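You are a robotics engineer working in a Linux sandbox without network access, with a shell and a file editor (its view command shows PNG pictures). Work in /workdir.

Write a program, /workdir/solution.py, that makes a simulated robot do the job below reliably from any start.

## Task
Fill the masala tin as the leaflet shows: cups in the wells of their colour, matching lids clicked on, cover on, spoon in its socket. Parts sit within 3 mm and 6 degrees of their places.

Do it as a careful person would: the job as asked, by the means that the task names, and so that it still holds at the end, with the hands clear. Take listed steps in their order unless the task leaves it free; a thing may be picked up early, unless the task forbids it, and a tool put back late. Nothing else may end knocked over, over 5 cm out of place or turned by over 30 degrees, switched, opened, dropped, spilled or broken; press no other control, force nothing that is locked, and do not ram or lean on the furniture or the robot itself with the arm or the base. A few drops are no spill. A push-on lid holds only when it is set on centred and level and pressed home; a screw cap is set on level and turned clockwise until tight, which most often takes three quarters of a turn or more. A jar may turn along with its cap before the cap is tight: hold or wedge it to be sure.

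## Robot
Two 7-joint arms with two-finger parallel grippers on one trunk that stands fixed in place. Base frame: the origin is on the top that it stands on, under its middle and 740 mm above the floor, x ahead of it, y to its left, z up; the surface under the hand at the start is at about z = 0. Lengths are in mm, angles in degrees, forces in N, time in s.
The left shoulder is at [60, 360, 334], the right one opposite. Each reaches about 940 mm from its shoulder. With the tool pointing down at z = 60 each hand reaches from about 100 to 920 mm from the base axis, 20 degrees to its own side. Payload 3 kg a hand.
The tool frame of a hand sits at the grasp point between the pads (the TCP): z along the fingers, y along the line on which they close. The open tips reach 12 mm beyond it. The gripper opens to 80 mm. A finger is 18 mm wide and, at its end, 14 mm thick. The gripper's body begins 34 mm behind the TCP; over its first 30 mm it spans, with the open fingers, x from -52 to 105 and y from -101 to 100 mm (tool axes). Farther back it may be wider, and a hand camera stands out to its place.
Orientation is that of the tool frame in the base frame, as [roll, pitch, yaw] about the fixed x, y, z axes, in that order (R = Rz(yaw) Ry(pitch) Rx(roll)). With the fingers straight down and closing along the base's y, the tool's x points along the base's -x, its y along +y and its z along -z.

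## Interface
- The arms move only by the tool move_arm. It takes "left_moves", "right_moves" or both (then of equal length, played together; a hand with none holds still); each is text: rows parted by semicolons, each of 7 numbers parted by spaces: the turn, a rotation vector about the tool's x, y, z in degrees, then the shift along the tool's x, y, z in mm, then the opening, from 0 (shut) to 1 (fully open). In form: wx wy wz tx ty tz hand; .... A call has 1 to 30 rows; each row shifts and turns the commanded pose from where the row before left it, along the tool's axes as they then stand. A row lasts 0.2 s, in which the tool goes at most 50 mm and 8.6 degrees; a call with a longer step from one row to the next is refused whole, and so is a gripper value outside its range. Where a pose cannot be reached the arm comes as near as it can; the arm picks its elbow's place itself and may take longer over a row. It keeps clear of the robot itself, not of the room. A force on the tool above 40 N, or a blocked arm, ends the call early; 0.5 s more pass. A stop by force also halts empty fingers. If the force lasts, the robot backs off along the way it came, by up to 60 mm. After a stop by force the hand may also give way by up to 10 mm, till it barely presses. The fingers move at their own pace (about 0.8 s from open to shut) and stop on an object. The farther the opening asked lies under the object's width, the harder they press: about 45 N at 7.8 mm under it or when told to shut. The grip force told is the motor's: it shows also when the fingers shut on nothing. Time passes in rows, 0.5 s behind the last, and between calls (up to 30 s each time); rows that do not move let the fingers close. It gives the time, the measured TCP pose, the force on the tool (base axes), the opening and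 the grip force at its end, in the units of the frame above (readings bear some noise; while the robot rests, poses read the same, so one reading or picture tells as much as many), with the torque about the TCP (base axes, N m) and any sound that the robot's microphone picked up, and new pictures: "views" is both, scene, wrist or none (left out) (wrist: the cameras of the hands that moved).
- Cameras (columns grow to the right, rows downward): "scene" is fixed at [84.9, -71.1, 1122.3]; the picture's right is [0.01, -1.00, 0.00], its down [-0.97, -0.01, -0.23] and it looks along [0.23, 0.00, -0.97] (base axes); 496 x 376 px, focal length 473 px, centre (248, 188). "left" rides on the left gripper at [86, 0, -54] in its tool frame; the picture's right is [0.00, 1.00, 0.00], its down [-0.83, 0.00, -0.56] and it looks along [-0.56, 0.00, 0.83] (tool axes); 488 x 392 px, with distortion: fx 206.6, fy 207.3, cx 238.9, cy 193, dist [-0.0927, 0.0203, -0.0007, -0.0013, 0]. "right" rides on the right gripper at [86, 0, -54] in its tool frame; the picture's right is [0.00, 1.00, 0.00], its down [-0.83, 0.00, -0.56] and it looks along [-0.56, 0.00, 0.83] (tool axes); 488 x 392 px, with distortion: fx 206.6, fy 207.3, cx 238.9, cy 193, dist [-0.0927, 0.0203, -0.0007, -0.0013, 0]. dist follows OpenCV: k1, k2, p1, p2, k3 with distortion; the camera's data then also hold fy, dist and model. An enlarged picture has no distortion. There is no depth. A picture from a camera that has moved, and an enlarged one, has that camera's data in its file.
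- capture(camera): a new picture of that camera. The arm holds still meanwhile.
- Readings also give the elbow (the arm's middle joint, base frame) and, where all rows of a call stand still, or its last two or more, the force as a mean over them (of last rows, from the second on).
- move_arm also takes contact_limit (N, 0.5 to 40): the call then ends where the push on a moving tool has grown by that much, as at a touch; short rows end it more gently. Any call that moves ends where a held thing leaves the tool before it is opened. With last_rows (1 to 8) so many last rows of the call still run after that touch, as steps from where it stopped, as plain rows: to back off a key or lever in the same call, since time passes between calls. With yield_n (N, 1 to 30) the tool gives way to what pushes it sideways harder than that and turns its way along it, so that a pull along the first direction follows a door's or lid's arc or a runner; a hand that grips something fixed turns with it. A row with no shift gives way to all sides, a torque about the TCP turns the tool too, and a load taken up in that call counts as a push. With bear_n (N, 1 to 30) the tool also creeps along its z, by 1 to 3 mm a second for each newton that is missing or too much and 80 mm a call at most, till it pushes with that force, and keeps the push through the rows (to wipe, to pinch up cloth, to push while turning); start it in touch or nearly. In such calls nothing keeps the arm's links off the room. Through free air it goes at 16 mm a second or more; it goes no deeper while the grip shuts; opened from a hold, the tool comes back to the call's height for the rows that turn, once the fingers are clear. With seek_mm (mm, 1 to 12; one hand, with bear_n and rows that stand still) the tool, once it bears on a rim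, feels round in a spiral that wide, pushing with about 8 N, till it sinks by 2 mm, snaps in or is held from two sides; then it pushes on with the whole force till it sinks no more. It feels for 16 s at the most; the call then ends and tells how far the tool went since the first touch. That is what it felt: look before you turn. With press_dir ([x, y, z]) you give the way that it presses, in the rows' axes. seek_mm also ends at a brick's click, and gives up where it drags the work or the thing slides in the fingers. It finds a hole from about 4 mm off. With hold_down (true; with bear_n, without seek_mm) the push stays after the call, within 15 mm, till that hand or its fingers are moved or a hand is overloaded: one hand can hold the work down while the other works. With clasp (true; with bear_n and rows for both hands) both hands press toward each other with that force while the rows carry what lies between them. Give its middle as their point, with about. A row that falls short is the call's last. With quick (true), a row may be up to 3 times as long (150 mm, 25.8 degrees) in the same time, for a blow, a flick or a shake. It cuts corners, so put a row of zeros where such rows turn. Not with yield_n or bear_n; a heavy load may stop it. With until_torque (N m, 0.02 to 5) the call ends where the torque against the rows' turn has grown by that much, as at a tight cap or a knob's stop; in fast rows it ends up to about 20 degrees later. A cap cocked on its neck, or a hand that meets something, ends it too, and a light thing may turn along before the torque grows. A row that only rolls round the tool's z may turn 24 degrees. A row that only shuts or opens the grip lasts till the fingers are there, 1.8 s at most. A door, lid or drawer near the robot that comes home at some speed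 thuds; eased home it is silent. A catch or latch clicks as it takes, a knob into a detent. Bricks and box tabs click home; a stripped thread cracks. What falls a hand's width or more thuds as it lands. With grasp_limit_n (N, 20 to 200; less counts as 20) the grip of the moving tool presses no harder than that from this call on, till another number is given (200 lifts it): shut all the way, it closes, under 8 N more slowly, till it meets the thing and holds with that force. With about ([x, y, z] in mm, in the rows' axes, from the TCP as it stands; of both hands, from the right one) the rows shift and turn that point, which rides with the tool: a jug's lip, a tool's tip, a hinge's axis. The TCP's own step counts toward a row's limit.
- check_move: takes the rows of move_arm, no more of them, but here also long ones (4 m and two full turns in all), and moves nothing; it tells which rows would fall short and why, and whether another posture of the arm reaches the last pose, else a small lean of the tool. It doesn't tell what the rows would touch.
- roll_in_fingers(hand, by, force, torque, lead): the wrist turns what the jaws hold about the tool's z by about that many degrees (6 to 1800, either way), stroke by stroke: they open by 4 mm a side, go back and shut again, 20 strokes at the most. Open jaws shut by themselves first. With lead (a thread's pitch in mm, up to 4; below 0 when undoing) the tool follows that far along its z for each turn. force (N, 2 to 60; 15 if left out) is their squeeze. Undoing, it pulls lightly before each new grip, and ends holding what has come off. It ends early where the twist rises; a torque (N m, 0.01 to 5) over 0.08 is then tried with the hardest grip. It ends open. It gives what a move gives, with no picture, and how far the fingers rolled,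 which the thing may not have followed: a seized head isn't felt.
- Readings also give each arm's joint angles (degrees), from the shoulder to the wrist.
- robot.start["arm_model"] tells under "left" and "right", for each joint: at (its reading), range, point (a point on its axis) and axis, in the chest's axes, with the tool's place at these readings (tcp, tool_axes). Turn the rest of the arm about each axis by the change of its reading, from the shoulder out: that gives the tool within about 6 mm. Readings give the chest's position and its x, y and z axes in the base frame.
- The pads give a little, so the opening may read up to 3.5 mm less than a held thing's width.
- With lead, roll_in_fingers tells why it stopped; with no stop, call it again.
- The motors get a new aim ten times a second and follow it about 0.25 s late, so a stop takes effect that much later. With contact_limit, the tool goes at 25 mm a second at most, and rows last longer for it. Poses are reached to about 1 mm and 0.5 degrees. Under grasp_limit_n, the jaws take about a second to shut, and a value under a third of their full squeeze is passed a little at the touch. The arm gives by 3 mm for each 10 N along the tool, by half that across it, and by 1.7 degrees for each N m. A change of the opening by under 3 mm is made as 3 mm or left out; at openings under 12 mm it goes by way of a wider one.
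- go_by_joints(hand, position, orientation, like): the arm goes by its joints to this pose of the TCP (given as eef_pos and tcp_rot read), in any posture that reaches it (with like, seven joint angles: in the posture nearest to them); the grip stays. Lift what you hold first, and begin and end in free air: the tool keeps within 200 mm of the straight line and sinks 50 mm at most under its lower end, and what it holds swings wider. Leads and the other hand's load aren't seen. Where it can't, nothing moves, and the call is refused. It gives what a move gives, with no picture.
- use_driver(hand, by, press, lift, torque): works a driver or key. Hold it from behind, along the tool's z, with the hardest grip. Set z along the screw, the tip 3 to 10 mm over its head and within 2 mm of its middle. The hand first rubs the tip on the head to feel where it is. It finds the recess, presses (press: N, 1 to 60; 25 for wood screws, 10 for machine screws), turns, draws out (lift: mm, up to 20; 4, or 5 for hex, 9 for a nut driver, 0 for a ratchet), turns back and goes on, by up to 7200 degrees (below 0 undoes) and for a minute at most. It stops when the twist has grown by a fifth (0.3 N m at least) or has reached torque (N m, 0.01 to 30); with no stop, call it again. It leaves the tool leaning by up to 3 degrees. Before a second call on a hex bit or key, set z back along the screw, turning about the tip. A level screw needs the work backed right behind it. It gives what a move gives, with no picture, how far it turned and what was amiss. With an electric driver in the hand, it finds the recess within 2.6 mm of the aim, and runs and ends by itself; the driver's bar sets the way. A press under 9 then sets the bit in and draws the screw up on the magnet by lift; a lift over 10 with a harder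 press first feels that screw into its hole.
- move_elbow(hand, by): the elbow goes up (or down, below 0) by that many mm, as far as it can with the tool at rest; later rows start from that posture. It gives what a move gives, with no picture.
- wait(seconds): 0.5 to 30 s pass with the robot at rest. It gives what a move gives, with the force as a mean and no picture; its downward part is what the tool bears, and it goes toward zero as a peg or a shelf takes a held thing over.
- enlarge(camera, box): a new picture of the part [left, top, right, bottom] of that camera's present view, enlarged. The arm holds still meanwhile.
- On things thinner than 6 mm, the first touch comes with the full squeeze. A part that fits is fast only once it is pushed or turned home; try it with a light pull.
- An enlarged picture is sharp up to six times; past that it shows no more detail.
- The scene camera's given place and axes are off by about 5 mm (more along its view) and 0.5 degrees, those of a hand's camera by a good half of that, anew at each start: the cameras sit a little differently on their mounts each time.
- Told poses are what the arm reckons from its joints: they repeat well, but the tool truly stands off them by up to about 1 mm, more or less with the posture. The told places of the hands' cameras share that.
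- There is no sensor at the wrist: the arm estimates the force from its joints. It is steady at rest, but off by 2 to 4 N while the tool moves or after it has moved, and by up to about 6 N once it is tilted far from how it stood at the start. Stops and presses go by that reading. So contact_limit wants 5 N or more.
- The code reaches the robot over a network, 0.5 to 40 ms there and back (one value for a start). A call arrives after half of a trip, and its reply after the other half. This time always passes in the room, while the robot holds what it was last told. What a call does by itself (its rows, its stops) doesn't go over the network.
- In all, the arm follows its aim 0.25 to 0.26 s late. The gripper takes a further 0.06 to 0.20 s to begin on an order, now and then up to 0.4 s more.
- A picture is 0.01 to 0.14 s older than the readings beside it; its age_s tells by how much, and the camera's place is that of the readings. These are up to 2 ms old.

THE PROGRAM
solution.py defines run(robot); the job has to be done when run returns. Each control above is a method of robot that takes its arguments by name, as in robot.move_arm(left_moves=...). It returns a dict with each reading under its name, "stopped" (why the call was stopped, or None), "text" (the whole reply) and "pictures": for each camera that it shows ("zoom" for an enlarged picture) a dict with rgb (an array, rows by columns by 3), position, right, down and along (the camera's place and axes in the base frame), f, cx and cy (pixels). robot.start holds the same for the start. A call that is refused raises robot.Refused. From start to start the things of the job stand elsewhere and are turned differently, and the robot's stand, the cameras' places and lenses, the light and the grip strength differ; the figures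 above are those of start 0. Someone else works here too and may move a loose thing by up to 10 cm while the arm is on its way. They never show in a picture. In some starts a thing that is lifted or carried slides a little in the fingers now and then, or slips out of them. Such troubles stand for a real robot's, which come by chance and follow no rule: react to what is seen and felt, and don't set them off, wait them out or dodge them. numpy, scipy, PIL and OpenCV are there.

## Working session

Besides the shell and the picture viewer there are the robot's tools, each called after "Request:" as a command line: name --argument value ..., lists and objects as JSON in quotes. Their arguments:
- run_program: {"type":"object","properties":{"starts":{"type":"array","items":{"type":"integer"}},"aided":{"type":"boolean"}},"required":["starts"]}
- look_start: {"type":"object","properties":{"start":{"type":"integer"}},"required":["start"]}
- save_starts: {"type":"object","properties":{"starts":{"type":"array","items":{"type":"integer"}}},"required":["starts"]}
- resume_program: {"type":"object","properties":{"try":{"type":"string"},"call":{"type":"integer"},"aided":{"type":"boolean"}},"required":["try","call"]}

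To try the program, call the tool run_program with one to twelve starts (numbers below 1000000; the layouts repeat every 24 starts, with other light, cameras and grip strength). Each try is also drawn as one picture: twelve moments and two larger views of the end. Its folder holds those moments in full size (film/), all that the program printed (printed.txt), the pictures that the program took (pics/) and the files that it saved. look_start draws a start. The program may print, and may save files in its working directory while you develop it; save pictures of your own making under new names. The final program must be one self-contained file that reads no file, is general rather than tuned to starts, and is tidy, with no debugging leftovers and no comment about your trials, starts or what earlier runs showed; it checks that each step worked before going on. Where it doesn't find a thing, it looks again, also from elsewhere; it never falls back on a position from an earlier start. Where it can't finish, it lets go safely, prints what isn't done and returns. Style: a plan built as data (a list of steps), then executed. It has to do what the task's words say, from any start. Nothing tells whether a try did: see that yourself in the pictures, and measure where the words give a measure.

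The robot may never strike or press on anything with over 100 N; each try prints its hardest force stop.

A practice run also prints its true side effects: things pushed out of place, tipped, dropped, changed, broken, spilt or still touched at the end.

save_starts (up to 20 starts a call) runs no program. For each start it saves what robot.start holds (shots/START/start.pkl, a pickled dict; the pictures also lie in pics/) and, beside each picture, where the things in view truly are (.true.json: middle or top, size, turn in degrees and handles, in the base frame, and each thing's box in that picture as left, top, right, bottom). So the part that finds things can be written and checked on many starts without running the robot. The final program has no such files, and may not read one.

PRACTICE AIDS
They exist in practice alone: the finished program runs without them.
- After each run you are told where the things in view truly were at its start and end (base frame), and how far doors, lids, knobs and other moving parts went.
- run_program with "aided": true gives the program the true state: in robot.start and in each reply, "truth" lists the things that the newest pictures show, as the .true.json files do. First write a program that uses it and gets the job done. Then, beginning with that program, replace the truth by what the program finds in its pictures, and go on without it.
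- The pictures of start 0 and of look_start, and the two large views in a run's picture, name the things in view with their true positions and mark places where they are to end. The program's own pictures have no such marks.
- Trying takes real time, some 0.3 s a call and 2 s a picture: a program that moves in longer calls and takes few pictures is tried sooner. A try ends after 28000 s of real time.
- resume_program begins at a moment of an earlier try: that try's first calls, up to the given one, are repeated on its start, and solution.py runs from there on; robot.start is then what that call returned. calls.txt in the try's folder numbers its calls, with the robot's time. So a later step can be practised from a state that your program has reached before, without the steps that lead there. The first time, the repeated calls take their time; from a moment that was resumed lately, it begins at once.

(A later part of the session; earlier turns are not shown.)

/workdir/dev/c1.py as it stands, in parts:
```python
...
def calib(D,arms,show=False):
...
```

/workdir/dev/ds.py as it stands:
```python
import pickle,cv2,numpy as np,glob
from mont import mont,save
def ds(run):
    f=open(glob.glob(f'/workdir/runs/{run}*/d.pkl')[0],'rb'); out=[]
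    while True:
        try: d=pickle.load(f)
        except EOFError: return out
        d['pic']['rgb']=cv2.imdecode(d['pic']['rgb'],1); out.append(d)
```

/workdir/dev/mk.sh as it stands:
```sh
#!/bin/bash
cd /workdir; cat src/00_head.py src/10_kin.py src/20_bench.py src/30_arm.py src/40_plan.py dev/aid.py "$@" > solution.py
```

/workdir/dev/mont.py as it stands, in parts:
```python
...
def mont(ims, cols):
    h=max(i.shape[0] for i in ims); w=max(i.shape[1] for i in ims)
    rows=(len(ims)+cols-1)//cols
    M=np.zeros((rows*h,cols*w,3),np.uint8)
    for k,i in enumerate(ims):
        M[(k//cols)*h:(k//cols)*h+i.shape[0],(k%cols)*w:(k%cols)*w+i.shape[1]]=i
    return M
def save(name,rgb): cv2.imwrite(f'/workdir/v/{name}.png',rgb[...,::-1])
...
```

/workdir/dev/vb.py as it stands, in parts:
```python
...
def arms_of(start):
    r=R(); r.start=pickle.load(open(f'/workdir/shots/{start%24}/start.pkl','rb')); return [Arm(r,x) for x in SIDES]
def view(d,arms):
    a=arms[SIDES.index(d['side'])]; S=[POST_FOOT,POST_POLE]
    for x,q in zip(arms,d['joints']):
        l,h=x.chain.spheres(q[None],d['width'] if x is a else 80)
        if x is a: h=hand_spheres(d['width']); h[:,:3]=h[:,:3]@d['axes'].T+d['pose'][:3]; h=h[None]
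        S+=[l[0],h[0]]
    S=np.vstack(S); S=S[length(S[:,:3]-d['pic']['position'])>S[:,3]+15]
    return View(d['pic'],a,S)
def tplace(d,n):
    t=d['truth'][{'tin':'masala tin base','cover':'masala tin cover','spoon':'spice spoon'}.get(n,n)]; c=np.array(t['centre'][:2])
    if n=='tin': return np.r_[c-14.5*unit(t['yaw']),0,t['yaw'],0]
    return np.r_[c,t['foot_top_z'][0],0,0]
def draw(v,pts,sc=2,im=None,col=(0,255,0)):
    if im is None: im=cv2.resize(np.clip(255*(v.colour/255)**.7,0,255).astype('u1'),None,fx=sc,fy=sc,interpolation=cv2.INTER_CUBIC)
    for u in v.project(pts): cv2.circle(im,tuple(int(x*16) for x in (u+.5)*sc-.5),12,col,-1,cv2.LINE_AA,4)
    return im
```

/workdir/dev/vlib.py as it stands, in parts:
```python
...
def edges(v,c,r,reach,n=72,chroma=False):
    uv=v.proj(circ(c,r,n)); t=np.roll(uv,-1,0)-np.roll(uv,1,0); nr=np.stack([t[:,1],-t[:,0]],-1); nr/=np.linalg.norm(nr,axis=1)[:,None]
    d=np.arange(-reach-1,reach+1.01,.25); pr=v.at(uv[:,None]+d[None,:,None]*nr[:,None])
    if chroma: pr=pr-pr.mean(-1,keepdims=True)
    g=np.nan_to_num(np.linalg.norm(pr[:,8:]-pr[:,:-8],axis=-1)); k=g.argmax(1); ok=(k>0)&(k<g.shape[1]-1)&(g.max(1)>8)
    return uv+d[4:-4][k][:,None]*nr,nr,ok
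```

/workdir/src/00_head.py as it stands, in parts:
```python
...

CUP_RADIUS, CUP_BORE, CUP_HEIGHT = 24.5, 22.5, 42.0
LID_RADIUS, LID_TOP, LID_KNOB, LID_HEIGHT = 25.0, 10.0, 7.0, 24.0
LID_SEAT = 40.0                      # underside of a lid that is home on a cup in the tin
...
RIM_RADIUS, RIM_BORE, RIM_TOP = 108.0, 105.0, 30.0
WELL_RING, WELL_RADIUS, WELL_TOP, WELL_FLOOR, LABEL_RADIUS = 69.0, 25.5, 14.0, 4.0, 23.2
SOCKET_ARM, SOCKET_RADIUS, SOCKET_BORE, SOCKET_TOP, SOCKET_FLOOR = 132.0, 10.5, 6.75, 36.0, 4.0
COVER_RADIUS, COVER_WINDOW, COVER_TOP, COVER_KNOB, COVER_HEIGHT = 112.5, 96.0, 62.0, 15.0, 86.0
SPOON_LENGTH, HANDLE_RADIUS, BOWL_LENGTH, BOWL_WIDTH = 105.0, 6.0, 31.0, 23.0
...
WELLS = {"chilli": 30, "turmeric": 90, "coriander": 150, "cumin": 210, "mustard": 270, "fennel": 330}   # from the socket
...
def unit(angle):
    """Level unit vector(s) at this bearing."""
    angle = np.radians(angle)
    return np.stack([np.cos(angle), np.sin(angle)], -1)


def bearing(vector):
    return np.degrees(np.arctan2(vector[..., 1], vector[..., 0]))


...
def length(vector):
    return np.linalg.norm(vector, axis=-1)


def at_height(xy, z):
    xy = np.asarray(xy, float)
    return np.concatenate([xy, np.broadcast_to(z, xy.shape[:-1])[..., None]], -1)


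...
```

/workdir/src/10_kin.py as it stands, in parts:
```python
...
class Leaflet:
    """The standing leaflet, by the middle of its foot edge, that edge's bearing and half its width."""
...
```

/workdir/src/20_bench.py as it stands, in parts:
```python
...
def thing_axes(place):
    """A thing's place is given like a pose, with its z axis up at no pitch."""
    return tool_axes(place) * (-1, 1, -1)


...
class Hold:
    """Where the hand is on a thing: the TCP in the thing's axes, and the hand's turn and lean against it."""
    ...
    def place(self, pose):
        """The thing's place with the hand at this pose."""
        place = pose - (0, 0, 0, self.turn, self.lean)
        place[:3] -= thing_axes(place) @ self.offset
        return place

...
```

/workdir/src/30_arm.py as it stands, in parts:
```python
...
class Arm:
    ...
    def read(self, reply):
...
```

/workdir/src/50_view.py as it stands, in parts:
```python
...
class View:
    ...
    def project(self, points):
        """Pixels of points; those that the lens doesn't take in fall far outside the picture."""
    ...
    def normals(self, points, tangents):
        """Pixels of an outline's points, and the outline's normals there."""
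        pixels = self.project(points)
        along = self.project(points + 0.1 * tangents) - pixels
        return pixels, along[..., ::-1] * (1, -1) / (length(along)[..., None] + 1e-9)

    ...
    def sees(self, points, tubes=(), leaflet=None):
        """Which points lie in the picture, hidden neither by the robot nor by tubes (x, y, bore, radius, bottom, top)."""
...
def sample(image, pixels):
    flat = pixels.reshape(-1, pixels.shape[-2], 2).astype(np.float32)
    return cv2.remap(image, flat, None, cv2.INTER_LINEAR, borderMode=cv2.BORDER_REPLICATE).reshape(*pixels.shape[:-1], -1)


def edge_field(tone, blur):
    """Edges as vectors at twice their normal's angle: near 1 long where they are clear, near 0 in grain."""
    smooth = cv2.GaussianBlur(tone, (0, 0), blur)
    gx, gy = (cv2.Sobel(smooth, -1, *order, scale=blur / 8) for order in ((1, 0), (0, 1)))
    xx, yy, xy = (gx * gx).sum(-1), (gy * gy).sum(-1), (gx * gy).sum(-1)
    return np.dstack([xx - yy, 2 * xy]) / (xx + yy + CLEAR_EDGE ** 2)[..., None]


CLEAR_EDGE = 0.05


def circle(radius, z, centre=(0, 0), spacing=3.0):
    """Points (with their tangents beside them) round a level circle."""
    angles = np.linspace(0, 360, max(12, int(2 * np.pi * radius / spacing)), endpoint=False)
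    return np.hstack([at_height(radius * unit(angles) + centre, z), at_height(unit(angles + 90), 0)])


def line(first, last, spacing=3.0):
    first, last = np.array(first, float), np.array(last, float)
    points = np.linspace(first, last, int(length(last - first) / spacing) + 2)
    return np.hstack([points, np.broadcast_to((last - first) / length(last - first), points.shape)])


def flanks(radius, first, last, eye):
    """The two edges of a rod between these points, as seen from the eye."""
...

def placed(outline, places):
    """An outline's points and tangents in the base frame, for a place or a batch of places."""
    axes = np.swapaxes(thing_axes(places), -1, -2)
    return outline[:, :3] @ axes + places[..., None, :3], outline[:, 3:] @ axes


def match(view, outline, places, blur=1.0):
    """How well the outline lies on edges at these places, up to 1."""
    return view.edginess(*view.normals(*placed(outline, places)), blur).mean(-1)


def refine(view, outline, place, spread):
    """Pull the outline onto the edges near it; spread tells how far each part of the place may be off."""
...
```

View /workdir/v/a.png

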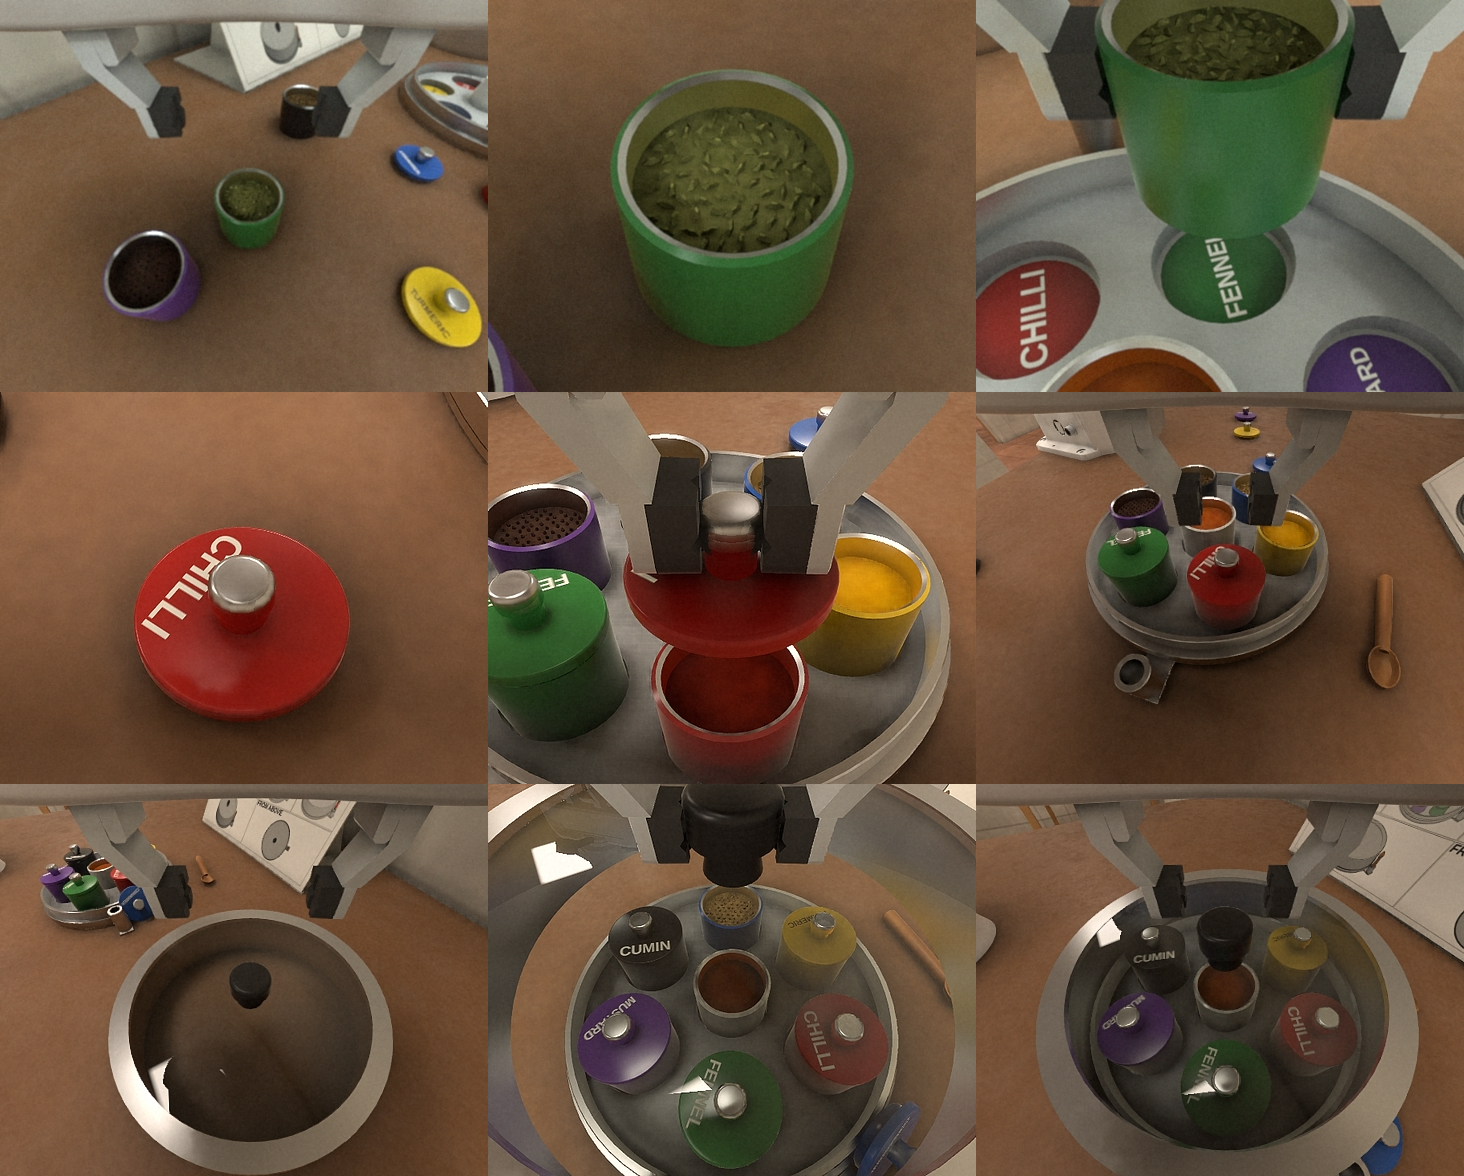

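```bash
cd /workdir && grep -n '##' runs/014_start5/log.txt | cut -c1-220 | tail -32; grep -n -B3 -A16 'take coriander lid' runs/014_start5/log.txt | cut -c1-230 | tail -60
```

```text
40:## masala cup l off 0.6 dz -0.1 -> 1.5 0 [4.0, 46.0]
56:## fennel cup l off 1.4 dz 0.1 -> 0.6 0 [4.0, 46.0]
74:## chilli cup r off 0.3 dz 0.2 -> 0.6 0 [4.0, 46.0]
91:## turmeric cup r off 1.4 dz 9.4 seek False -0.1 -> 0.5 0 [4.0, 46.0]
107:## aside coriander cup ([380.0, 511.0, 21.0], 0, [0.0, 42.0])
123:## coriander cup l off 1.8 dz -0.2 -> 1.5 0 [4.0, 46.0]
137:## aside cumin cup ([470.0, -59.0, 21.0], 0, [0.0, 42.0])
150:## SLID cumin cup [1.0, -1.7, 0.2] 0 h 135.0
156:## cumin cup r off 0.4 dz 0.1 -> 0.6 0 [4.0, 46.0]
172:## aside mustard cup ([471.0, 450.0, 21.0], 0, [0.0, 42.0])
188:## mustard cup l off 0.5 dz 0.1 -> 0.5 0 [4.0, 46.0]
191:## TROUBLE masala lid the left arm refused: it found no way there; nothing moved
193:## TROUBLE masala lid the left arm refused: it found no way there; nothing moved
195:## TROUBLE masala lid the left arm refused: it found no way there; nothing moved
197:## TROUBLE masala lid the left arm refused: it found no way there; nothing moved
210:## aside fennel lid ([262.0, -90.0, 12.0], 0, [0.0, 24.0])
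229:## fennel lid l off 0.9 dz 1.5 press True 0.7 -> 1.4 0 [40.0, 64.0]
245:## aside chilli lid ([200.0, -29.0, 12.0], 0, [0.0, 24.0])
263:## chilli lid r off 1.6 dz 1.6 press True -1.4 -> 0.9 0 [40.0, 64.0]
279:## aside turmeric lid ([379.0, 451.0, 12.0], 0, [0.0, 24.0])
297:## turmeric lid l off 2.5 dz 1.3 press True -0.1 -> 1.8 0 [40.0, 64.0]
310:## SLID coriander lid [-2.1, 131.7, -75.8] 0 h 105.0
318:## coriander lid r off 3.8 dz -3.4 press False -53.0 -> 131.8 0 [0.0, 24.0]
335:## aside cumin lid ([439.0, -61.0, 12.0], 0, [0.0, 24.0])
353:## cumin lid r off 3.5 dz 5.6 seek True -1.8 -> 0.9 0 [40.0, 64.0]
369:## aside mustard lid ([409.0, 420.0, 12.0], 0, [0.0, 24.0])
386:## mustard lid l off 4.8 dz 5.9 seek True -2.3 -> 1.1 0 [40.0, 64.0]
404:## cover r off 2.6 dz 15.2 seek False 1.9 -> 1.1 1 [16.0, 107.0]
295-      l move 462.3 1.0s [414.0, 112.9, 65.3, 330.0, -0.2] F [-0.4, -1.5, 0.0] w 22.4  
296-      l move 463.3 0.4s [414.0, 112.7, 105.2, 330.0, -0.2] F [-3.2, -0.1, 1.9] w 22.4  
297-## turmeric lid l off 2.5 dz 1.3 press True -0.1 -> 1.8 0 [40.0, 64.0]
298:take coriander lid right [377.0, 303.0, 0.0, 0.0, 0.0] lean 0 h 105 merit 40.0
299-      l go_b 467.4 1.7s [329.4, 640.2, 320.1, 405.1, -0.1] F [-1.1, -1.2, 0.7] w 22.4  
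300-      r move 468.3 0.4s [330.6, -639.6, 320.2, 675.2, 0.1] F [1.5, 0.9, 1.0] w 36.1  
301-      r go_b 470.9 1.3s [400.5, -249.6, 299.9, 719.7, 0.0] F [1.6, -1.3, -1.0] w 36.1  
302-      r go_b 473.9 1.4s [377.5, 303.0, 103.7, 825.0, 0.3] F [1.3, -0.2, 1.2] w 36.1  
303-      r move 475.5 0.6s [376.6, 302.6, 104.0, 825.0, -0.3] F [-0.3, -0.3, -0.1] w 36.1  
304-      r move 479.2 1.6s [376.6, 303.5, 24.0, 825.0, -0.3] F [0.9, -0.7, 1.0] w 36.1 {'contact_limit': 8} 
305-      r move 480.4 0.7s [375.7, 302.9, 23.7, 825.0, -0.3] F [1.5, -0.1, 1.1] w 13.5  
306-  width 13.5
307-      r move 481.7 1.0s [376.1, 303.0, 100.1, 825.0, -0.3] F [1.5, -1.0, 1.8] w 13.5  
308-      r move 483.0 1.1s [377.0, 170.0, 98.9, 825.0, -0.4] F [0.8, 0.7, 1.0] w 13.5  
309-      r move 483.7 0.6s [377.8, 171.2, 99.5, 825.0, -0.3] F [1.2, -0.8, 0.5] w 13.5  
310-## SLID coriander lid [-2.1, 131.7, -75.8] 0 h 105.0
311-      r move 485.9 1.6s [375.7, 40.2, 157.4, 825.0, -0.5] F [1.0, 0.4, 0.3] w 13.5  
312-      r move 486.6 0.6s [375.6, 40.1, 149.7, 825.0, -0.5] F [1.1, 0.2, 1.0] w 13.5  
313-      r move 488.4 1.2s [375.6, 40.1, 136.1, 825.0, -0.5] F [0.9, 0.8, 1.2] w 13.5 {'contact_limit': 8} 
314-      r move 490.9 2.3s [376.9, 41.6, 86.4, 825.0, -0.7] F [-1.9, -5.1, 20.6] w 13.5 {'bear_n': 28} 
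```

```bash
cd /workdir/dev && cat > g3.py <<'E'
from c1 import *
def side(o,eye,near):
    n=np.c_[o[:,4],-o[:,3]]; f=((eye[:2]-o[:,:2])*n).sum(1)>0
    return o[f==near]
def prof(v,p,z,Rs,near=None):
    out=[]
    eye=(v.eye-p[:3])@thing_axes(p)
    for R in Rs:
        o=circle(R,z,spacing=R/15)
        if near is not None: o=side(o,eye,near)
        P,T=placed(o,p); k=v.sees(P)
        px,n=v.normals(P[k],T[k]); s=sample(v.tone,px[:,None]+np.array([-.6,.6])[:,None]*n[:,None]); out.append(np.median(length(s[:,1]-s[:,0])) if k.any() else 0)
    return np.array(out)
def peaks(Rs,y): return [(round(float(Rs[i]),1),round(float(y[i]),2)) for i in range(1,len(y)-1) if y[i]>=max(y[i-1],y[i+1]) and y[i]>.25*y.max()]
if __name__=='__main__':
 for run,s in (('014_start5',5),('014_start18',18)):
  D=ds(run); arms=arms_of(s); calib(D,arms); n=0
  for d in D:
    if d['tag'].startswith('hoverz') and n<9:
        nm=d['tag'][7:]; kind=nm.split()[-1]
        if kind=='cup' and nm[:3] not in('fen','chi','tur'): continue
        v=view(d,arms); p0=tplace(d,nm); eye=v.eye-p0[:3]; n+=1
        if kind=='cup': o=np.vstack([flanks(24.5,(0,0,3),(0,0,39),eye),side(circle(24.5,41),eye,False),side(circle(24.5,.7),eye,True)])
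        elif kind=='lid': o=np.vstack([side(circle(25,9),eye,False),side(circle(25,6),eye,True)])
        else: continue
        p=refine(v,o,p0,(5,5,0,0,0)); p2=refine(v,o,p,(5,5,9,0,0))
        Rs=np.arange(20,27,.1)
        print(nm,d['side'][0],(p-p0)[:2],'free z',(p2-p0)[:3],match(v,o,p).round(2),[(z,nr,peaks(Rs,prof(v,p,z,Rs,nr))) for z,nr in (((42,False),(42,True),(0,True)) if kind=='cup' else ((9,False),(9,True)))])
E
python3 g3.py
```

```text
left [-0.1  1.2  1.9 -1.6  0.2] res 0.39
right [-0.4 -1.9  4.8 -0.6  0.4] res 0.32
fennel cup l [-0.9  0.1] free z [-1.3  0.5  1.8] 0.62 [(42, False, [(21.5, 0.44), (23.5, 0.21), (24.7, 0.15)]), (42, True, [(21.5, 0.62), (22.8, 0.24), (24.7, 0.17)]), (0, True, [(20.8, 0.03), (21.2, 0.03), (22.2, 0.03), (22.4, 0.03), (23.0, 0.03), (23.9, 0.1), (24.2, 0.11), (25.1, 0.04), (25.5, 0.04)])]
chilli cup r [0.2 0.1] free z [ 0.2  0.2 -0.5] 0.72 [(42, False, [(20.7, 0.87), (23.2, 0.45)]), (42, True, [(22.0, 0.3), (22.4, 0.66), (23.5, 0.56), (25.5, 0.31)]), (0, True, [(22.0, 0.04), (23.1, 0.04), (24.2, 0.15), (25.0, 0.06)])]
turmeric cup r [ 0.5 -0.2] free z [ 0.7 -0.5  0.6] 0.9 [(42, False, [(20.7, 0.58), (23.1, 0.45), (23.5, 0.23), (23.9, 0.33)]), (42, True, [(22.3, 0.52), (23.5, 0.29), (25.4, 0.31)]), (0, True, [(24.3, 0.34)])]
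fennel lid l [ 0.8 -0.2] free z [2.4 0.  1.4] 0.56 [(9, False, [(25.1, 0.12), (25.4, 0.13), (25.7, 0.13)]), (9, True, [(24.4, 0.25)])]
fennel lid l [-1.1 -0.3] free z [-1.4 -0.8 -0.5] 0.7 [(9, False, [(25.0, 0.16), (25.3, 0.15), (25.7, 0.12)]), (9, True, [(24.2, 0.05), (25.2, 0.16), (25.6, 0.17), (26.8, 0.1)])]
chilli lid r [1.  0.5] free z [ 1.6 -0.9  2.1] 0.62 [(9, False, [(24.7, 0.05), (25.4, 0.14), (25.9, 0.17), (26.1, 0.17)]), (9, True, [(24.2, 0.21), (24.6, 0.21), (24.9, 0.23), (25.7, 0.08), (26.0, 0.06), (26.7, 0.12)])]
chilli lid r [ 0.5 -0.3] free z [ 0.6 -0.9  1.2] 0.79 [(9, False, [(25.2, 0.23)]), (9, True, [(23.6, 0.06), (24.4, 0.09), (25.0, 0.17), (25.3, 0.13), (25.6, 0.15), (25.9, 0.1), (26.2, 0.15)])]Traceback (most recent call last):
  File "/workdir/dev/g3.py", line 28, in <module>
    print(nm,d['side'][0],(p-p0)[:2],'free z',(p2-p0)[:3],match(v,o,p).round(2),[(z,nr,peaks(Rs,prof(v,p,z,Rs,nr))) for z,nr in (((42,False),(42,True),(0,True)) if kind=='cup' else ((9,False),(9,True)))])
                                                                                                ~~~~^^^^^^^^^^^^^
  File "/workdir/dev/g3.py", line 12, in prof
    px,n=v.normals(P[k],T[k]); s=sample(v.tone,px[:,None]+np.array([-.6,.6])[:,None]*n[:,None]); out.append(np.median(length(s[:,1]-s[:,0])) if k.any() else 0)
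                                 ~~~~~~^^^^^^^^^^^^^^^^^^^^^^^^^^^^^^^^^^^^^^^^^^^^^^^^^^^^^^^^
  File "<string>", line 800, in sample
cv2.error: OpenCV(4.12.0) /io/opencv/modules/imgproc/src/imgwarp.cpp:1703: error: (-215:Assertion failed) !_map1.empty() in function 'remap'
```

```bash
cd /workdir/dev && cat > t1.py <<'E'
from g3 import *
D=ds('014_start5'); arms=arms_of(5); calib(D,arms); ims=[]
for tag in ('hoverz chilli cup','hoverz turmeric lid','hoverz cover'):
    d=[d for d in D if d['tag']==tag][-1]; nm=tag[7:]; kind=nm.split()[-1]; v=view(d,arms); p0=tplace(d,nm); eye=v.eye-p0[:3]
    if kind=='cup': o=np.vstack([flanks(24.5,(0,0,3),(0,0,39),eye),circle(23.3,41.8),side(circle(24.3,.3),eye,True)])
    elif kind=='lid': o=np.vstack([side(circle(24.8,9.8),eye,False),side(circle(25,6.3),eye,True),circle(6.5,23.5,spacing=1.5),flanks(7,(0,0,18),(0,0,23),eye),side(circle(5.5,10),eye,True)])
    else: o=np.vstack([circle(96,62),circle(112.5,62),circle(14,86)])
    p=refine(v,o,p0,(5,5,0,0,0)); print(p-p0)
    im=draw(v,placed(o,p)[0],3 if kind!='cover' else 2); c=(v.project(p[:3]+(0,0,20 if kind=='cup' else 10))*3).astype(int)
    ims.append(im[max(c[1]-450,0):c[1]+450,max(c[0]-400,0):c[0]+400] if kind!='cover' else im)
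save('a',mont([i[::-1,::-1] for i in ims[:2]],2)); save('b',ims[2][::-1,::-1])
E
python3 t1.py
```

```text
left [-0.1  1.2  1.9 -1.6  0.2] res 0.39
right [-0.4 -1.9  4.8 -0.6  0.4] res 0.32
[0.3 0.  0.  0.  0. ]
[ 0.3 -0.5  0.   0.   0. ]
[-0.7  0.2  0.   0.   0. ]
```

View /workdir/v/a.png

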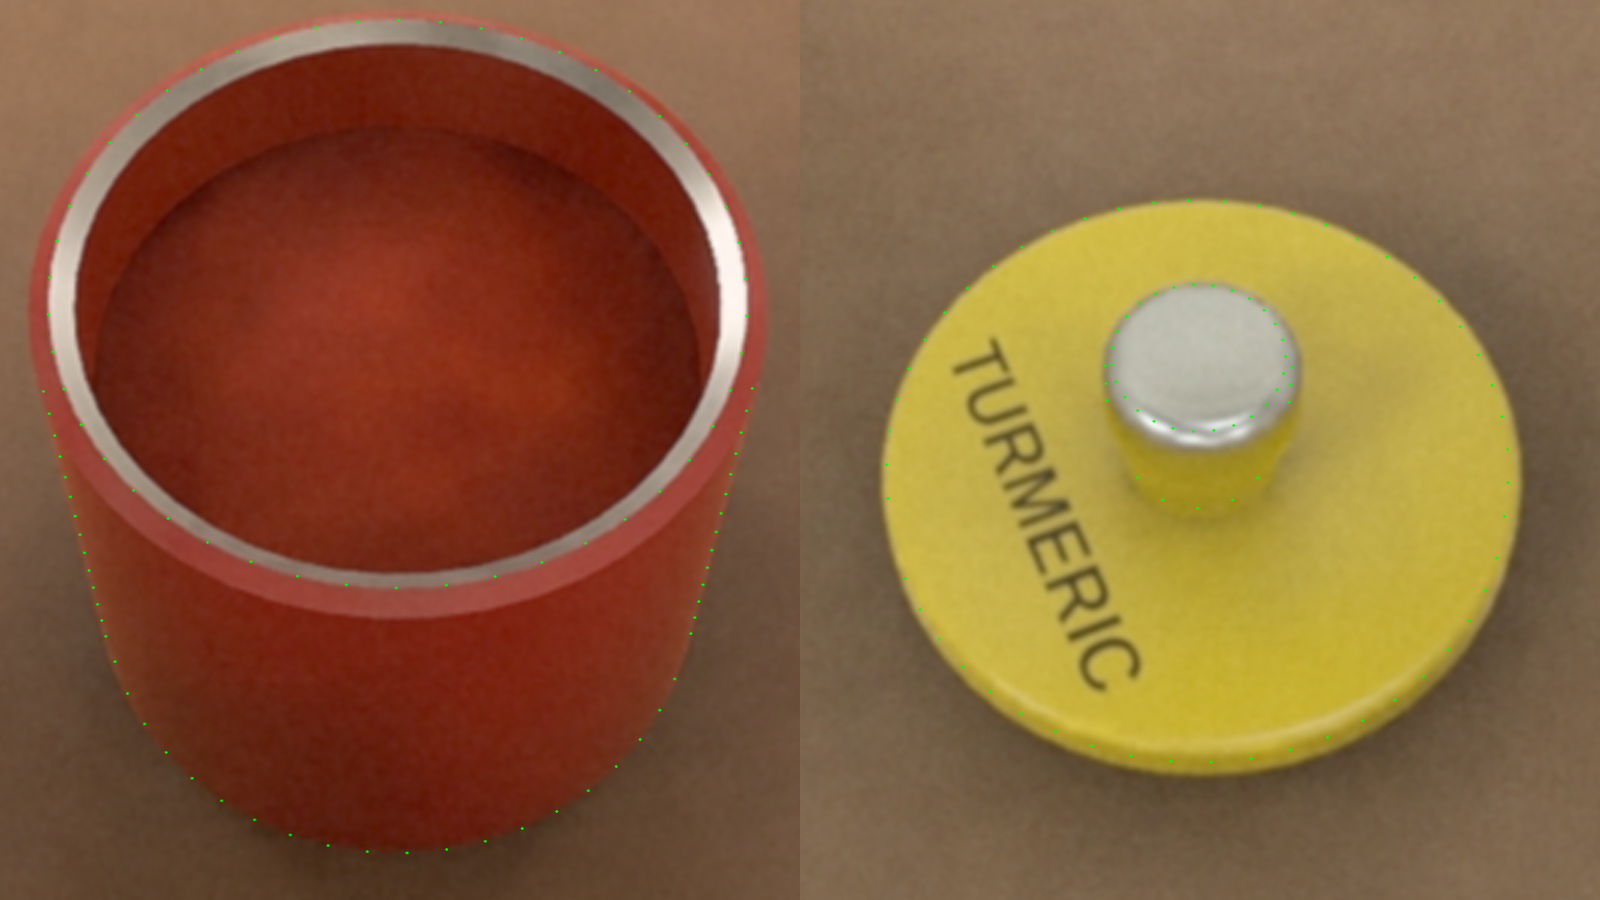

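View /workdir/v/b.png

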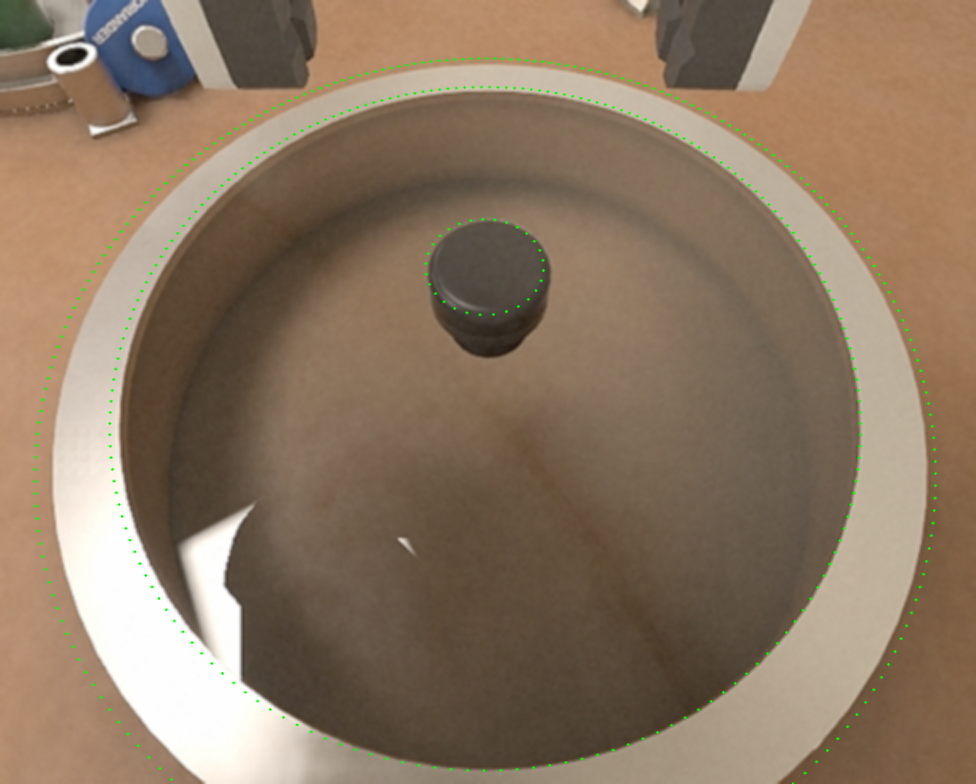

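```bash
cd /workdir/dev && cat > t1.py <<'E'
from g3 import *
from scipy.optimize import minimize
def ringfit(v,p,R,z,near=None):
    # fit centre+z for fixed R
    o=circle(R,z); o=o[v.sees(placed(o,p)[0])]
    g=np.array(list(product(np.arange(-4,5),np.arange(-4,5),np.arange(-8,5),[0],[0])))+p
    q=g[match(v,o,g,1.2).argmax()]; q=refine(v,o,q,(5,5,9,0,0)); return np.r_[(q-p)[:2],z+q[2]-p[2],match(v,o,q)*10]
for run,s in (('014_start5',5),('014_start18',18)):
  D=ds(run); arms=arms_of(s); calib(D,arms); print([D[-1]['truth'][n]['size'] for n in ('chilli lid','masala tin cover','spice spoon','masala tin base')])
  for d in D:
    if d['tag'] in('hover cover','hoverz cover','over cover','after cover') :
        v=view(d,arms); p0=tplace(d,'cover'); print(d['tag'],p0,[ringfit(v,p0,R,z) for R,z in ((95,61),(96,61),(111,59),(112.5,59))])
E
python3 t1.py
```

```text
left [-0.1  1.2  1.9 -1.6  0.2] res 0.39
right [-0.4 -1.9  4.8 -0.6  0.4] res 0.32
[[50.0, 50.0, 24.0], [225.0, 225.0, 86.0], [12.0, 23.0, 105.0], [257.0, 228.0, 36.0]]
hover cover [ 429. -240.    0.    0.    0.] [array([-0. , -1. , 60.8,  9.7]), array([ 0.4, -0.3, 59.3,  9.7]), array([ 0.2, -0.4, 59.9,  9.5]), array([ 0.8,  0.6, 58. ,  9.5])]
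hoverz cover [ 429. -240.    0.    0.    0.] [array([-0.1, -1.1, 61.3,  9.7]), array([ 0.4, -0.3, 59.8,  9.7]), array([ 0.3, -0.2, 60.1,  9.5]), array([ 0.9,  0.8, 58.2,  9.5])]
over cover [344. 111.  78.   0.   0.] [array([-0.5, -1.8, 59.9,  9. ]), array([-0.1, -1.1, 59.2,  9. ]), array([ 0.1, -0.7, 59.4,  7.3]), array([ 0.6,  0.3, 58.5,  7.3])]
after cover [343. 111.  16.   0.   0.] [array([ 0.5, -1.4, 62.2,  8.1]), array([ 0.8, -0.7, 61.3,  8.1]), array([ 0.2, -1.5, 61.6,  8. ]), array([ 0.8, -0.5, 60.3,  8.2])]
left [-2.4 -3.   5.2  0.1  1.1] res 0.25
right [-1.9 -0.9  2.8  0.   0.2] res 0.3
[[50.0, 50.0, 24.0], [225.0, 225.0, 86.0], [12.0, 23.0, 105.0], [257.0, 228.0, 36.0]]
hover cover [ 493. -439.    0.    0.    0.] [array([-1.6, -0.1, 60.8,  9.6]), array([-0.9,  0.4, 59.3,  9.6]), array([-1.3,  0.3, 60.2,  9.3]), array([-0.3,  0.8, 58.3,  9.3])]
hoverz cover [ 493. -439.    0.    0.    0.] [array([-1.6, -0.1, 61.3,  9.6]), array([-0.9,  0.4, 59.7,  9.6]), array([-1.1,  0.3, 60.2,  9.3]), array([-0.1,  0.9, 58.3,  9.4])]
over cover [ 351. -121.   77.    0.    0.] [array([-0.8, -0.7, 61.2,  8.5]), array([ 0.1, -0.2, 60.5,  8.5]), array([ 0.2, -0.3, 60.6,  6.4]), array([ 1.1,  0.3, 59.7,  7. ])]
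after cover [ 349. -122.   16.    0.    0.] [array([-0.6, -1.2, 60.7,  7.8]), array([ 0.2, -0.7, 59.6,  7.9]), array([-0.1, -0.8, 60. ,  8.3]), array([ 0.9, -0.3, 58.7,  8.3])]
```

```bash
cd /workdir/dev && cat > t1.py <<'E'
from g3 import *
def slope(v,o,p):
    P,T=placed(o,p); k=v.sees(P)
    if not k.any(): return 0
    px,n=v.normals(P[k],T[k]); s=sample(v.tone,px[:,None]+np.array([-.7,.7])[:,None]*n[:,None]); y=length(s[:,1]-s[:,0]); return (y/(y+.15)).mean()
S=[]
for run,s in (('014_start5',5),('014_start18',18),('014_start20',20)):
  D=ds(run); arms=arms_of(s); calib(D,arms)
  for d in D:
    if d['tag'].startswith(('hoverz','overz')) and d['tag'].endswith('lid'):
        v=view(d,arms); nm=d['tag'].split(' ',1)[1]
        p0=tplace(d,nm) if d['tag'][0]=='h' else Hold(*d['hold']).place(d['pose'])
        p0[3:]=0; eye=v.eye-p0[:3]
        o=np.vstack([side(circle(25,10.5),eye,False),side(circle(25,6),eye,True),circle(6.7,23.3,spacing=1.5)]); o=o[v.sees(placed(o,p0)[0])]
        if len(o)<10: continue
        p=refine(v,o,p0,(5,5,0,0,0))
        if match(v,o,p)>.4: S.append((d['tag'][0],v,p,v.eye-p[:3]))
print(len(S))
for nm,near,Rs,zs in (('far',False,np.arange(23,27,.25),np.arange(4,15,.5)),('near',True,np.arange(20,27,.25),np.arange(-1,14,.5)),('knobfar',False,np.arange(4,9,.25),np.arange(18,27,.5)),('knobnear',True,np.arange(4,9,.25),np.arange(8,27,.5))):
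    M=np.array([[np.mean([slope(v,side(circle(R,z,spacing=R/6),e,near),p) for _,v,p,e in S[::2]]) for R in Rs] for z in zs])
    pk=np.argwhere((M==maximum_filter(M,3))&(M>.6*M.max())); print(nm,[(float(Rs[j]),float(zs[i]),round(float(M[i,j]),2)) for i,j in pk])
E
python3 t1.py
```

```text
left [-0.1  1.2  1.9 -1.6  0.2] res 0.39
right [-0.4 -1.9  4.8 -0.6  0.4] res 0.32
left [-2.4 -3.   5.2  0.1  1.1] res 0.25
right [-1.9 -0.9  2.8  0.   0.2] res 0.3
left [-1.9 -1.8 -1.2  0.1  0. ] res 0.73
right [-1.4 -1.7  0.4 -0.6  0.2] res 0.37
30
far [(25.5, 9.5, 0.56)]
near [(23.25, -0.5, 0.37), (23.5, 1.0, 0.38), (25.0, 6.0, 0.59), (25.25, 10.0, 0.51), (25.75, 12.0, 0.52)]
knobfar [(7.0, 24.0, 0.62)]
knobnear [(6.0, 10.5, 0.46), (6.75, 11.5, 0.4), (4.25, 17.0, 0.49), (5.25, 17.5, 0.5), (5.75, 19.0, 0.51), (5.5, 21.5, 0.53), (7.0, 22.5, 0.64), (5.75, 23.5, 0.5), (6.25, 24.5, 0.5), (8.75, 26.5, 0.46)]
```

```bash
cd /workdir && python3 - <<'E'
import re
s=open('src/00_head.py').read()
s=s.replace("CUP_RADIUS, CUP_BORE, CUP_HEIGHT = 24.5, 22.5, 42.0","CUP_RADIUS, CUP_LIP, CUP_HEIGHT = 24.5, 23.2, 42.0")
s=s.replace("LID_RADIUS, LID_TOP, LID_KNOB, LID_HEIGHT = 25.0, 10.0, 7.0, 24.0","LID_RADIUS, LID_PLUG, LID_TOP, LID_KNOB, LID_HEIGHT = 25.2, 6.0, 10.0, 7.0, 24.0")
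s=s.replace("= 112.5, 96.0, 62.0, 15.0, 86.0","= 112.5, 95.5, 60.0, 15.0, 86.0")
open('src/00_head.py','w').write(s)

s=open('src/50_view.py').read()
s=s.replace('''CLEAR_EDGE = 0.05


''','').replace('''outlines

class View:''','''outlines

CLEAR_EDGE = 0.05                    # a step in tone that stands out of the grain


class View:''')
s=s.replace('''def placed(outline''','''def halves(radius, z, eye, centre=(0, 0), spacing=3.0):
    """The part of a level circle that faces the eye, and the part that faces away."""
    points = circle(radius, z, centre, spacing)
    near = ((eye[:2] - points[:, :2]) * (points[:, :2] - centre)).sum(1) > 0
    return points[near], points[~near]


def well_centres():
    return np.vstack([(0, 0), WELL_RING * unit(np.array(list(WELLS.values())))])


def outline_of(kind, eye):
    """The edges of a kind of thing that show from an eye at this point, both in the thing's axes."""
    if kind == "cup":
        parts = [circle(CUP_LIP, CUP_HEIGHT), flanks(CUP_RADIUS, (0, 0, 3), (0, 0, CUP_HEIGHT - 3), eye),
                 halves(CUP_RADIUS - 0.2, 0.3, eye)[0]]
    elif kind == "lid":
        parts = [halves(LID_RADIUS, LID_TOP, eye)[1], halves(LID_RADIUS - 0.2, LID_PLUG, eye)[0],
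                 halves(LID_KNOB, LID_HEIGHT - 0.2, eye, spacing=2)[1], halves(LID_KNOB, LID_HEIGHT - 1.5, eye, spacing=2)[0]]
    elif kind == "cover":
        parts = [circle(COVER_WINDOW, COVER_TOP + 0.2, spacing=6), circle(COVER_RADIUS - 1.2, COVER_TOP - 0.3, spacing=6),
                 halves(COVER_KNOB - 0.5, COVER_HEIGHT - 0.5, eye)[1]]
    elif kind == "spoon":
        bowl = circle(1, 0, spacing=0.25) * (BOWL_LENGTH / 2, BOWL_WIDTH / 2, 1, BOWL_LENGTH, BOWL_WIDTH, 1)
        bowl[:, 3:] /= length(bowl[:, 3:])[:, None]
        parts = [flanks(HANDLE_RADIUS, (2, 0, 0), (SPOON_LENGTH - BOWL_LENGTH - 4, 0, 0), eye), line((0, -3, 0), (0, 3, 0), 2),
                 bowl[bowl[:, 0] > -0.45 * BOWL_LENGTH] + (SPOON_LENGTH - BOWL_LENGTH / 2, 0, 0, 0, 0, 0)]
    else:
        parts = [circle(radius, RIM_TOP, spacing=6) for radius in (RIM_RADIUS, RIM_BORE)]
        parts += [circle(radius, SOCKET_TOP, (SOCKET_ARM, 0), 2) for radius in (SOCKET_RADIUS, SOCKET_BORE)]
        parts += [circle(WELL_RADIUS, WELL_TOP, centre, 4) for centre in well_centres()]
        parts += [halves(LABEL_RADIUS, WELL_FLOOR + 0.5, eye, centre, 4)[1] for centre in well_centres()]
    return np.vstack(parts)


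def placed(outline''')
open('src/50_view.py','w').write(s)
E
cat > src/55_chart.py <<'E'
# ------------------------------------------------------ the table from above

CELL = 2.0
CHART = np.stack(np.meshgrid(np.arange(-80, 800, CELL), np.arange(-760, 760, CELL), indexing="ij"), -1)
STEEPEST = 1.9                       # how far out a camera is heeded, for each mm of its height


def stamp(points, values):
    """A kernel with these values at these points (mm from its middle)."""
    reach = int(np.abs(points).max() / CELL) + 3
    kernel = np.zeros((2 * reach + 1, 2 * reach + 1), np.float32)
    np.add.at(kernel, tuple(np.rint(points / CELL).astype(int).T + reach), values)
    return cv2.GaussianBlur(kernel, (0, 0), 0.5)


def correlate(image, points, values):
    return cv2.filter2D(image, -1, stamp(points, values), borderType=cv2.BORDER_CONSTANT)


class Chart:
    """What some views show together on level planes; an edge that lies in a plane falls on the same cells in all."""

    def __init__(self, views, tubes=(), leaflet=None):
        self.views, self.tubes, self.leaflet = views, tubes, leaflet
        self.levels = {}

    def layers(self, z):
        """For each view, its tones on this plane and where it sees the plane."""
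        coarse = at_height(CHART[2::5, 2::5], z)
        for view in self.views:
            seen = length(coarse[..., :2] - view.eye[:2]) < STEEPEST * (view.eye[2] - z)
            seen[seen] = view.sees(coarse[seen], self.tubes, self.leaflet)
            seen = cv2.resize(seen.astype(np.float32), None, fx=5, fy=5) > 0.7
            pixels = np.zeros(CHART.shape, np.float32)
            near = maximum_filter(seen, 9)
            pixels[near] = view.project(at_height(CHART[near], z))
            yield sample(view.tone, pixels), seen

    def level(self, z):
        """The views' mean edge field on this plane, and where any of them sees it."""
        if z not in self.levels:
            total, count = np.zeros(CHART.shape, np.float32), np.zeros(CHART.shape[:2], np.float32)
            for tones, seen in self.layers(z):
                total += edge_field(tones, 1.0) * seen[..., None]
                count += seen
            self.levels[z] = total / np.maximum(count, 1)[..., None], np.minimum(count, 1)
        return self.levels[z]

    def scores(self, edges, heading):
        """For level edges laid at each cell: how well they match, and which share of them is seen."""
        points, tangents = placed(edges, np.array([0, 0, 0, heading, 0.0]))
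        total = seen = 0
        for z in np.unique(edges[:, 2]):
            field, shown = self.level(z)
            at = points[edges[:, 2] == z, :2]
            angles = 2 * (bearing(tangents[edges[:, 2] == z]) + 90)
            total += correlate(field[..., 1], at, unit(angles)[:, 1]) - correlate(field[..., 0], at, unit(angles)[:, 0])
            seen += correlate(shown, at, 1)
        return total / np.maximum(seen, 0.7 * len(edges)), seen / len(edges)

    def peaks(self, edges, headings=(0,), least=0.25, most=12):
        """Places on the table where level edges match best, the best first, with their scores."""
        best, facing = np.zeros((2, *CHART.shape[:2]))
        for heading in headings:
            score = self.scores(edges, heading)[0]
            facing[score > best] = heading
            best = np.maximum(best, score)
        cells = np.argwhere((best == maximum_filter(best, 13)) & (best > least))
        cells = sorted(map(tuple, cells), key=lambda cell: -best[cell])[:most]
        return [(np.r_[CHART[cell], 0, facing[cell], 0], best[cell]) for cell in cells]


E
cd dev; cat > c2.py <<'E'
from vb import *
from c1 import calib
def truths(d):
    out={}
    for n in d['truth']:
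        k={'masala tin base':'tin','masala tin cover':'cover','spice spoon':'spoon'}.get(n,n)
        if k!='leaflet': out[k]=tplace(d,k)
    return out
EDG={'cup':circle(CUP_LIP,42,spacing=1),'lid':np.vstack([circle(25,8,spacing=1),circle(7,24,spacing=1)]),
 'tin':np.vstack([circle(106.5,30,spacing=1),circle(25,14,spacing=.5)]),'cover':np.vstack([circle(95.5,60,spacing=1),circle(111.3,60,spacing=1)])}
o=outline_of('spoon',np.array([50,0,1e4])); o[:,2]=8; EDG['spoon']=o
if __name__=='__main__':
 for run,s in (('014_start5',5),('014_start18',18),('014_start20',20),('014_start22',22)):
  D=ds(run); arms=arms_of(s); S=[d for d in D if d['tag']=='survey']; T=truths(S[-1]); V=[view(d,arms) for d in S]
  def show(C,k,**kw):
    t0=time.time(); P=C.peaks(EDG[k],**kw); out=[]
    for p,sc in P:
        q=p[:2]+(52*unit(p[3]) if k=='spoon' else 0); n=min(T,key=lambda n:length(T[n][:2]-q)); e=length(T[n][:2]-q)
        out.append(f'{sc:.2f}:'+(f'{e:.0f}' if n.endswith(k) and e<12 else f'<{n if e<130 else p[:2]}>')+(f'@{p[3]:.0f}' if k=='spoon' else ''))
    print(k,f'{time.time()-t0:.1f}s',' '.join(out))
  C=Chart(V); show(C,'tin',least=.1,most=3); show(C,'cover',least=.1,most=3)
  calib(D,arms); lf=Leaflet(np.array([625,T['tin'][1]+25.]),90,235)
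  C=Chart(V,[(*T['tin'][:2],0,114,0,30),(*T['cover'][:2],0,112,0,60)],lf)
  for k in ('cup','lid'): show(C,k,least=.1,most=11)
  show(C,'spoon',headings=range(0,360,8),least=.1,most=4)
E
python3 c2.py
```

```text
tin 0.9s 0.59:2 0.49:<cover> 0.30:<[  40. -356.]>
cover 0.7s 0.87:1 0.36:<tin> 0.28:<[ 70. 344.]>
left [-0.1  1.2  1.9 -1.6  0.2] res 0.39
right [-0.4 -1.9  4.8 -0.6  0.4] res 0.32
cup 1.0s 0.77:2 0.73:6 0.72:2 0.69:1 0.69:1 0.56:2 0.52:<turmeric lid> 0.50:2 0.46:<[ 766. -482.]> 0.41:<[ 516. -658.]> 0.41:<coriander cup>
lid 1.7s 0.80:4 0.76:1 0.73:2 0.73:1 0.62:1 0.58:1 0.57:2 0.44:<chilli cup> 0.42:<cumin cup> 0.41:<fennel cup> 0.40:<chilli cup>
spoon 2.0s 0.59:<[758. 452.]>@272 0.53:<cover>@48 0.52:<[760. 370.]>@88 0.52:<cover>@336
tin 0.9s 0.61:6 0.47:<cover> 0.32:<cover>
cover 0.4s 0.90:1 0.34:<tin> 0.27:<[ 70. 358.]>
left [-2.4 -3.   5.2  0.1  1.1] res 0.25
right [-1.9 -0.9  2.8  0.   0.2] res 0.3
cup 0.9s 0.84:6 0.75:4 0.70:5 0.65:2 0.65:4 0.62:5 0.54:6 0.47:<masala lid> 0.41:<tin> 0.41:<masala lid> 0.40:<[ 510. -690.]>
lid 1.4s 0.88:1 0.83:<fennel lid> 0.82:1 0.80:0 0.67:2 0.65:1 0.64:1 0.49:<chilli cup> 0.46:<masala cup> 0.43:<cumin cup> 0.41:<turmeric cup>
spoon 1.4s 0.61:<turmeric cup>@88 0.60:1@240 0.56:<spoon>@272 0.55:<[616. -40.]>@96
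tin 0.7s 0.66:4 0.42:<cover> 0.42:<cover>
cover 0.4s 0.95:2 0.34:<tin> 0.28:<[  64. -342.]>
left [-1.9 -1.8 -1.2  0.1  0. ] res 0.73
right [-1.4 -1.7  0.4 -0.6  0.2] res 0.37
cup 0.9s 0.79:4 0.71:2 0.70:4 0.68:3 0.60:3 0.59:4 0.54:6 0.43:<[508. 746.]> 0.39:<cumin cup> 0.39:<tin> 0.39:<[ 76. 434.]>
lid 1.8s 0.83:<mustard lid> 0.82:0 0.76:2 0.75:1 0.68:2 0.66:3 0.55:3 0.48:<chilli cup> 0.43:<turmeric cup> 0.42:<cumin cup> 0.42:<fennel cup>
spoon 1.4s 0.53:1@240 0.49:<[ 648. -302.]>@352 0.49:<[ 620. -198.]>@272 0.48:<[ 582. -760.]>@144
tin 0.7s 0.66:6 0.41:<cover> 0.40:<cover>
cover 0.3s 0.94:5 0.35:<tin> 0.29:<fennel lid>
left [ 1.7 -3.1  2.6  0.7  0.7] res 0.26
right [ 0.8 -0.4  1.4  1.4 -0.5] res 0.55
cup 0.6s 0.81:4 0.71:<cumin lid> 0.69:5 0.65:3 0.57:5 0.57:2 0.55:5 0.50:5 0.43:<masala lid> 0.42:<tin> 0.40:<tin>
lid 1.0s 0.89:1 0.83:1 0.81:1 0.76:2 0.75:1 0.73:2 0.73:0 0.44:<chilli cup> 0.42:<masala cup> 0.42:<masala cup> 0.41:<coriander cup>
spoon 1.4s 0.56:<[ 614. -408.]>@88 0.55:<cumin cup>@272 0.54:<[ 754. -460.]>@88 0.53:<[ 754. -370.]>@272
```

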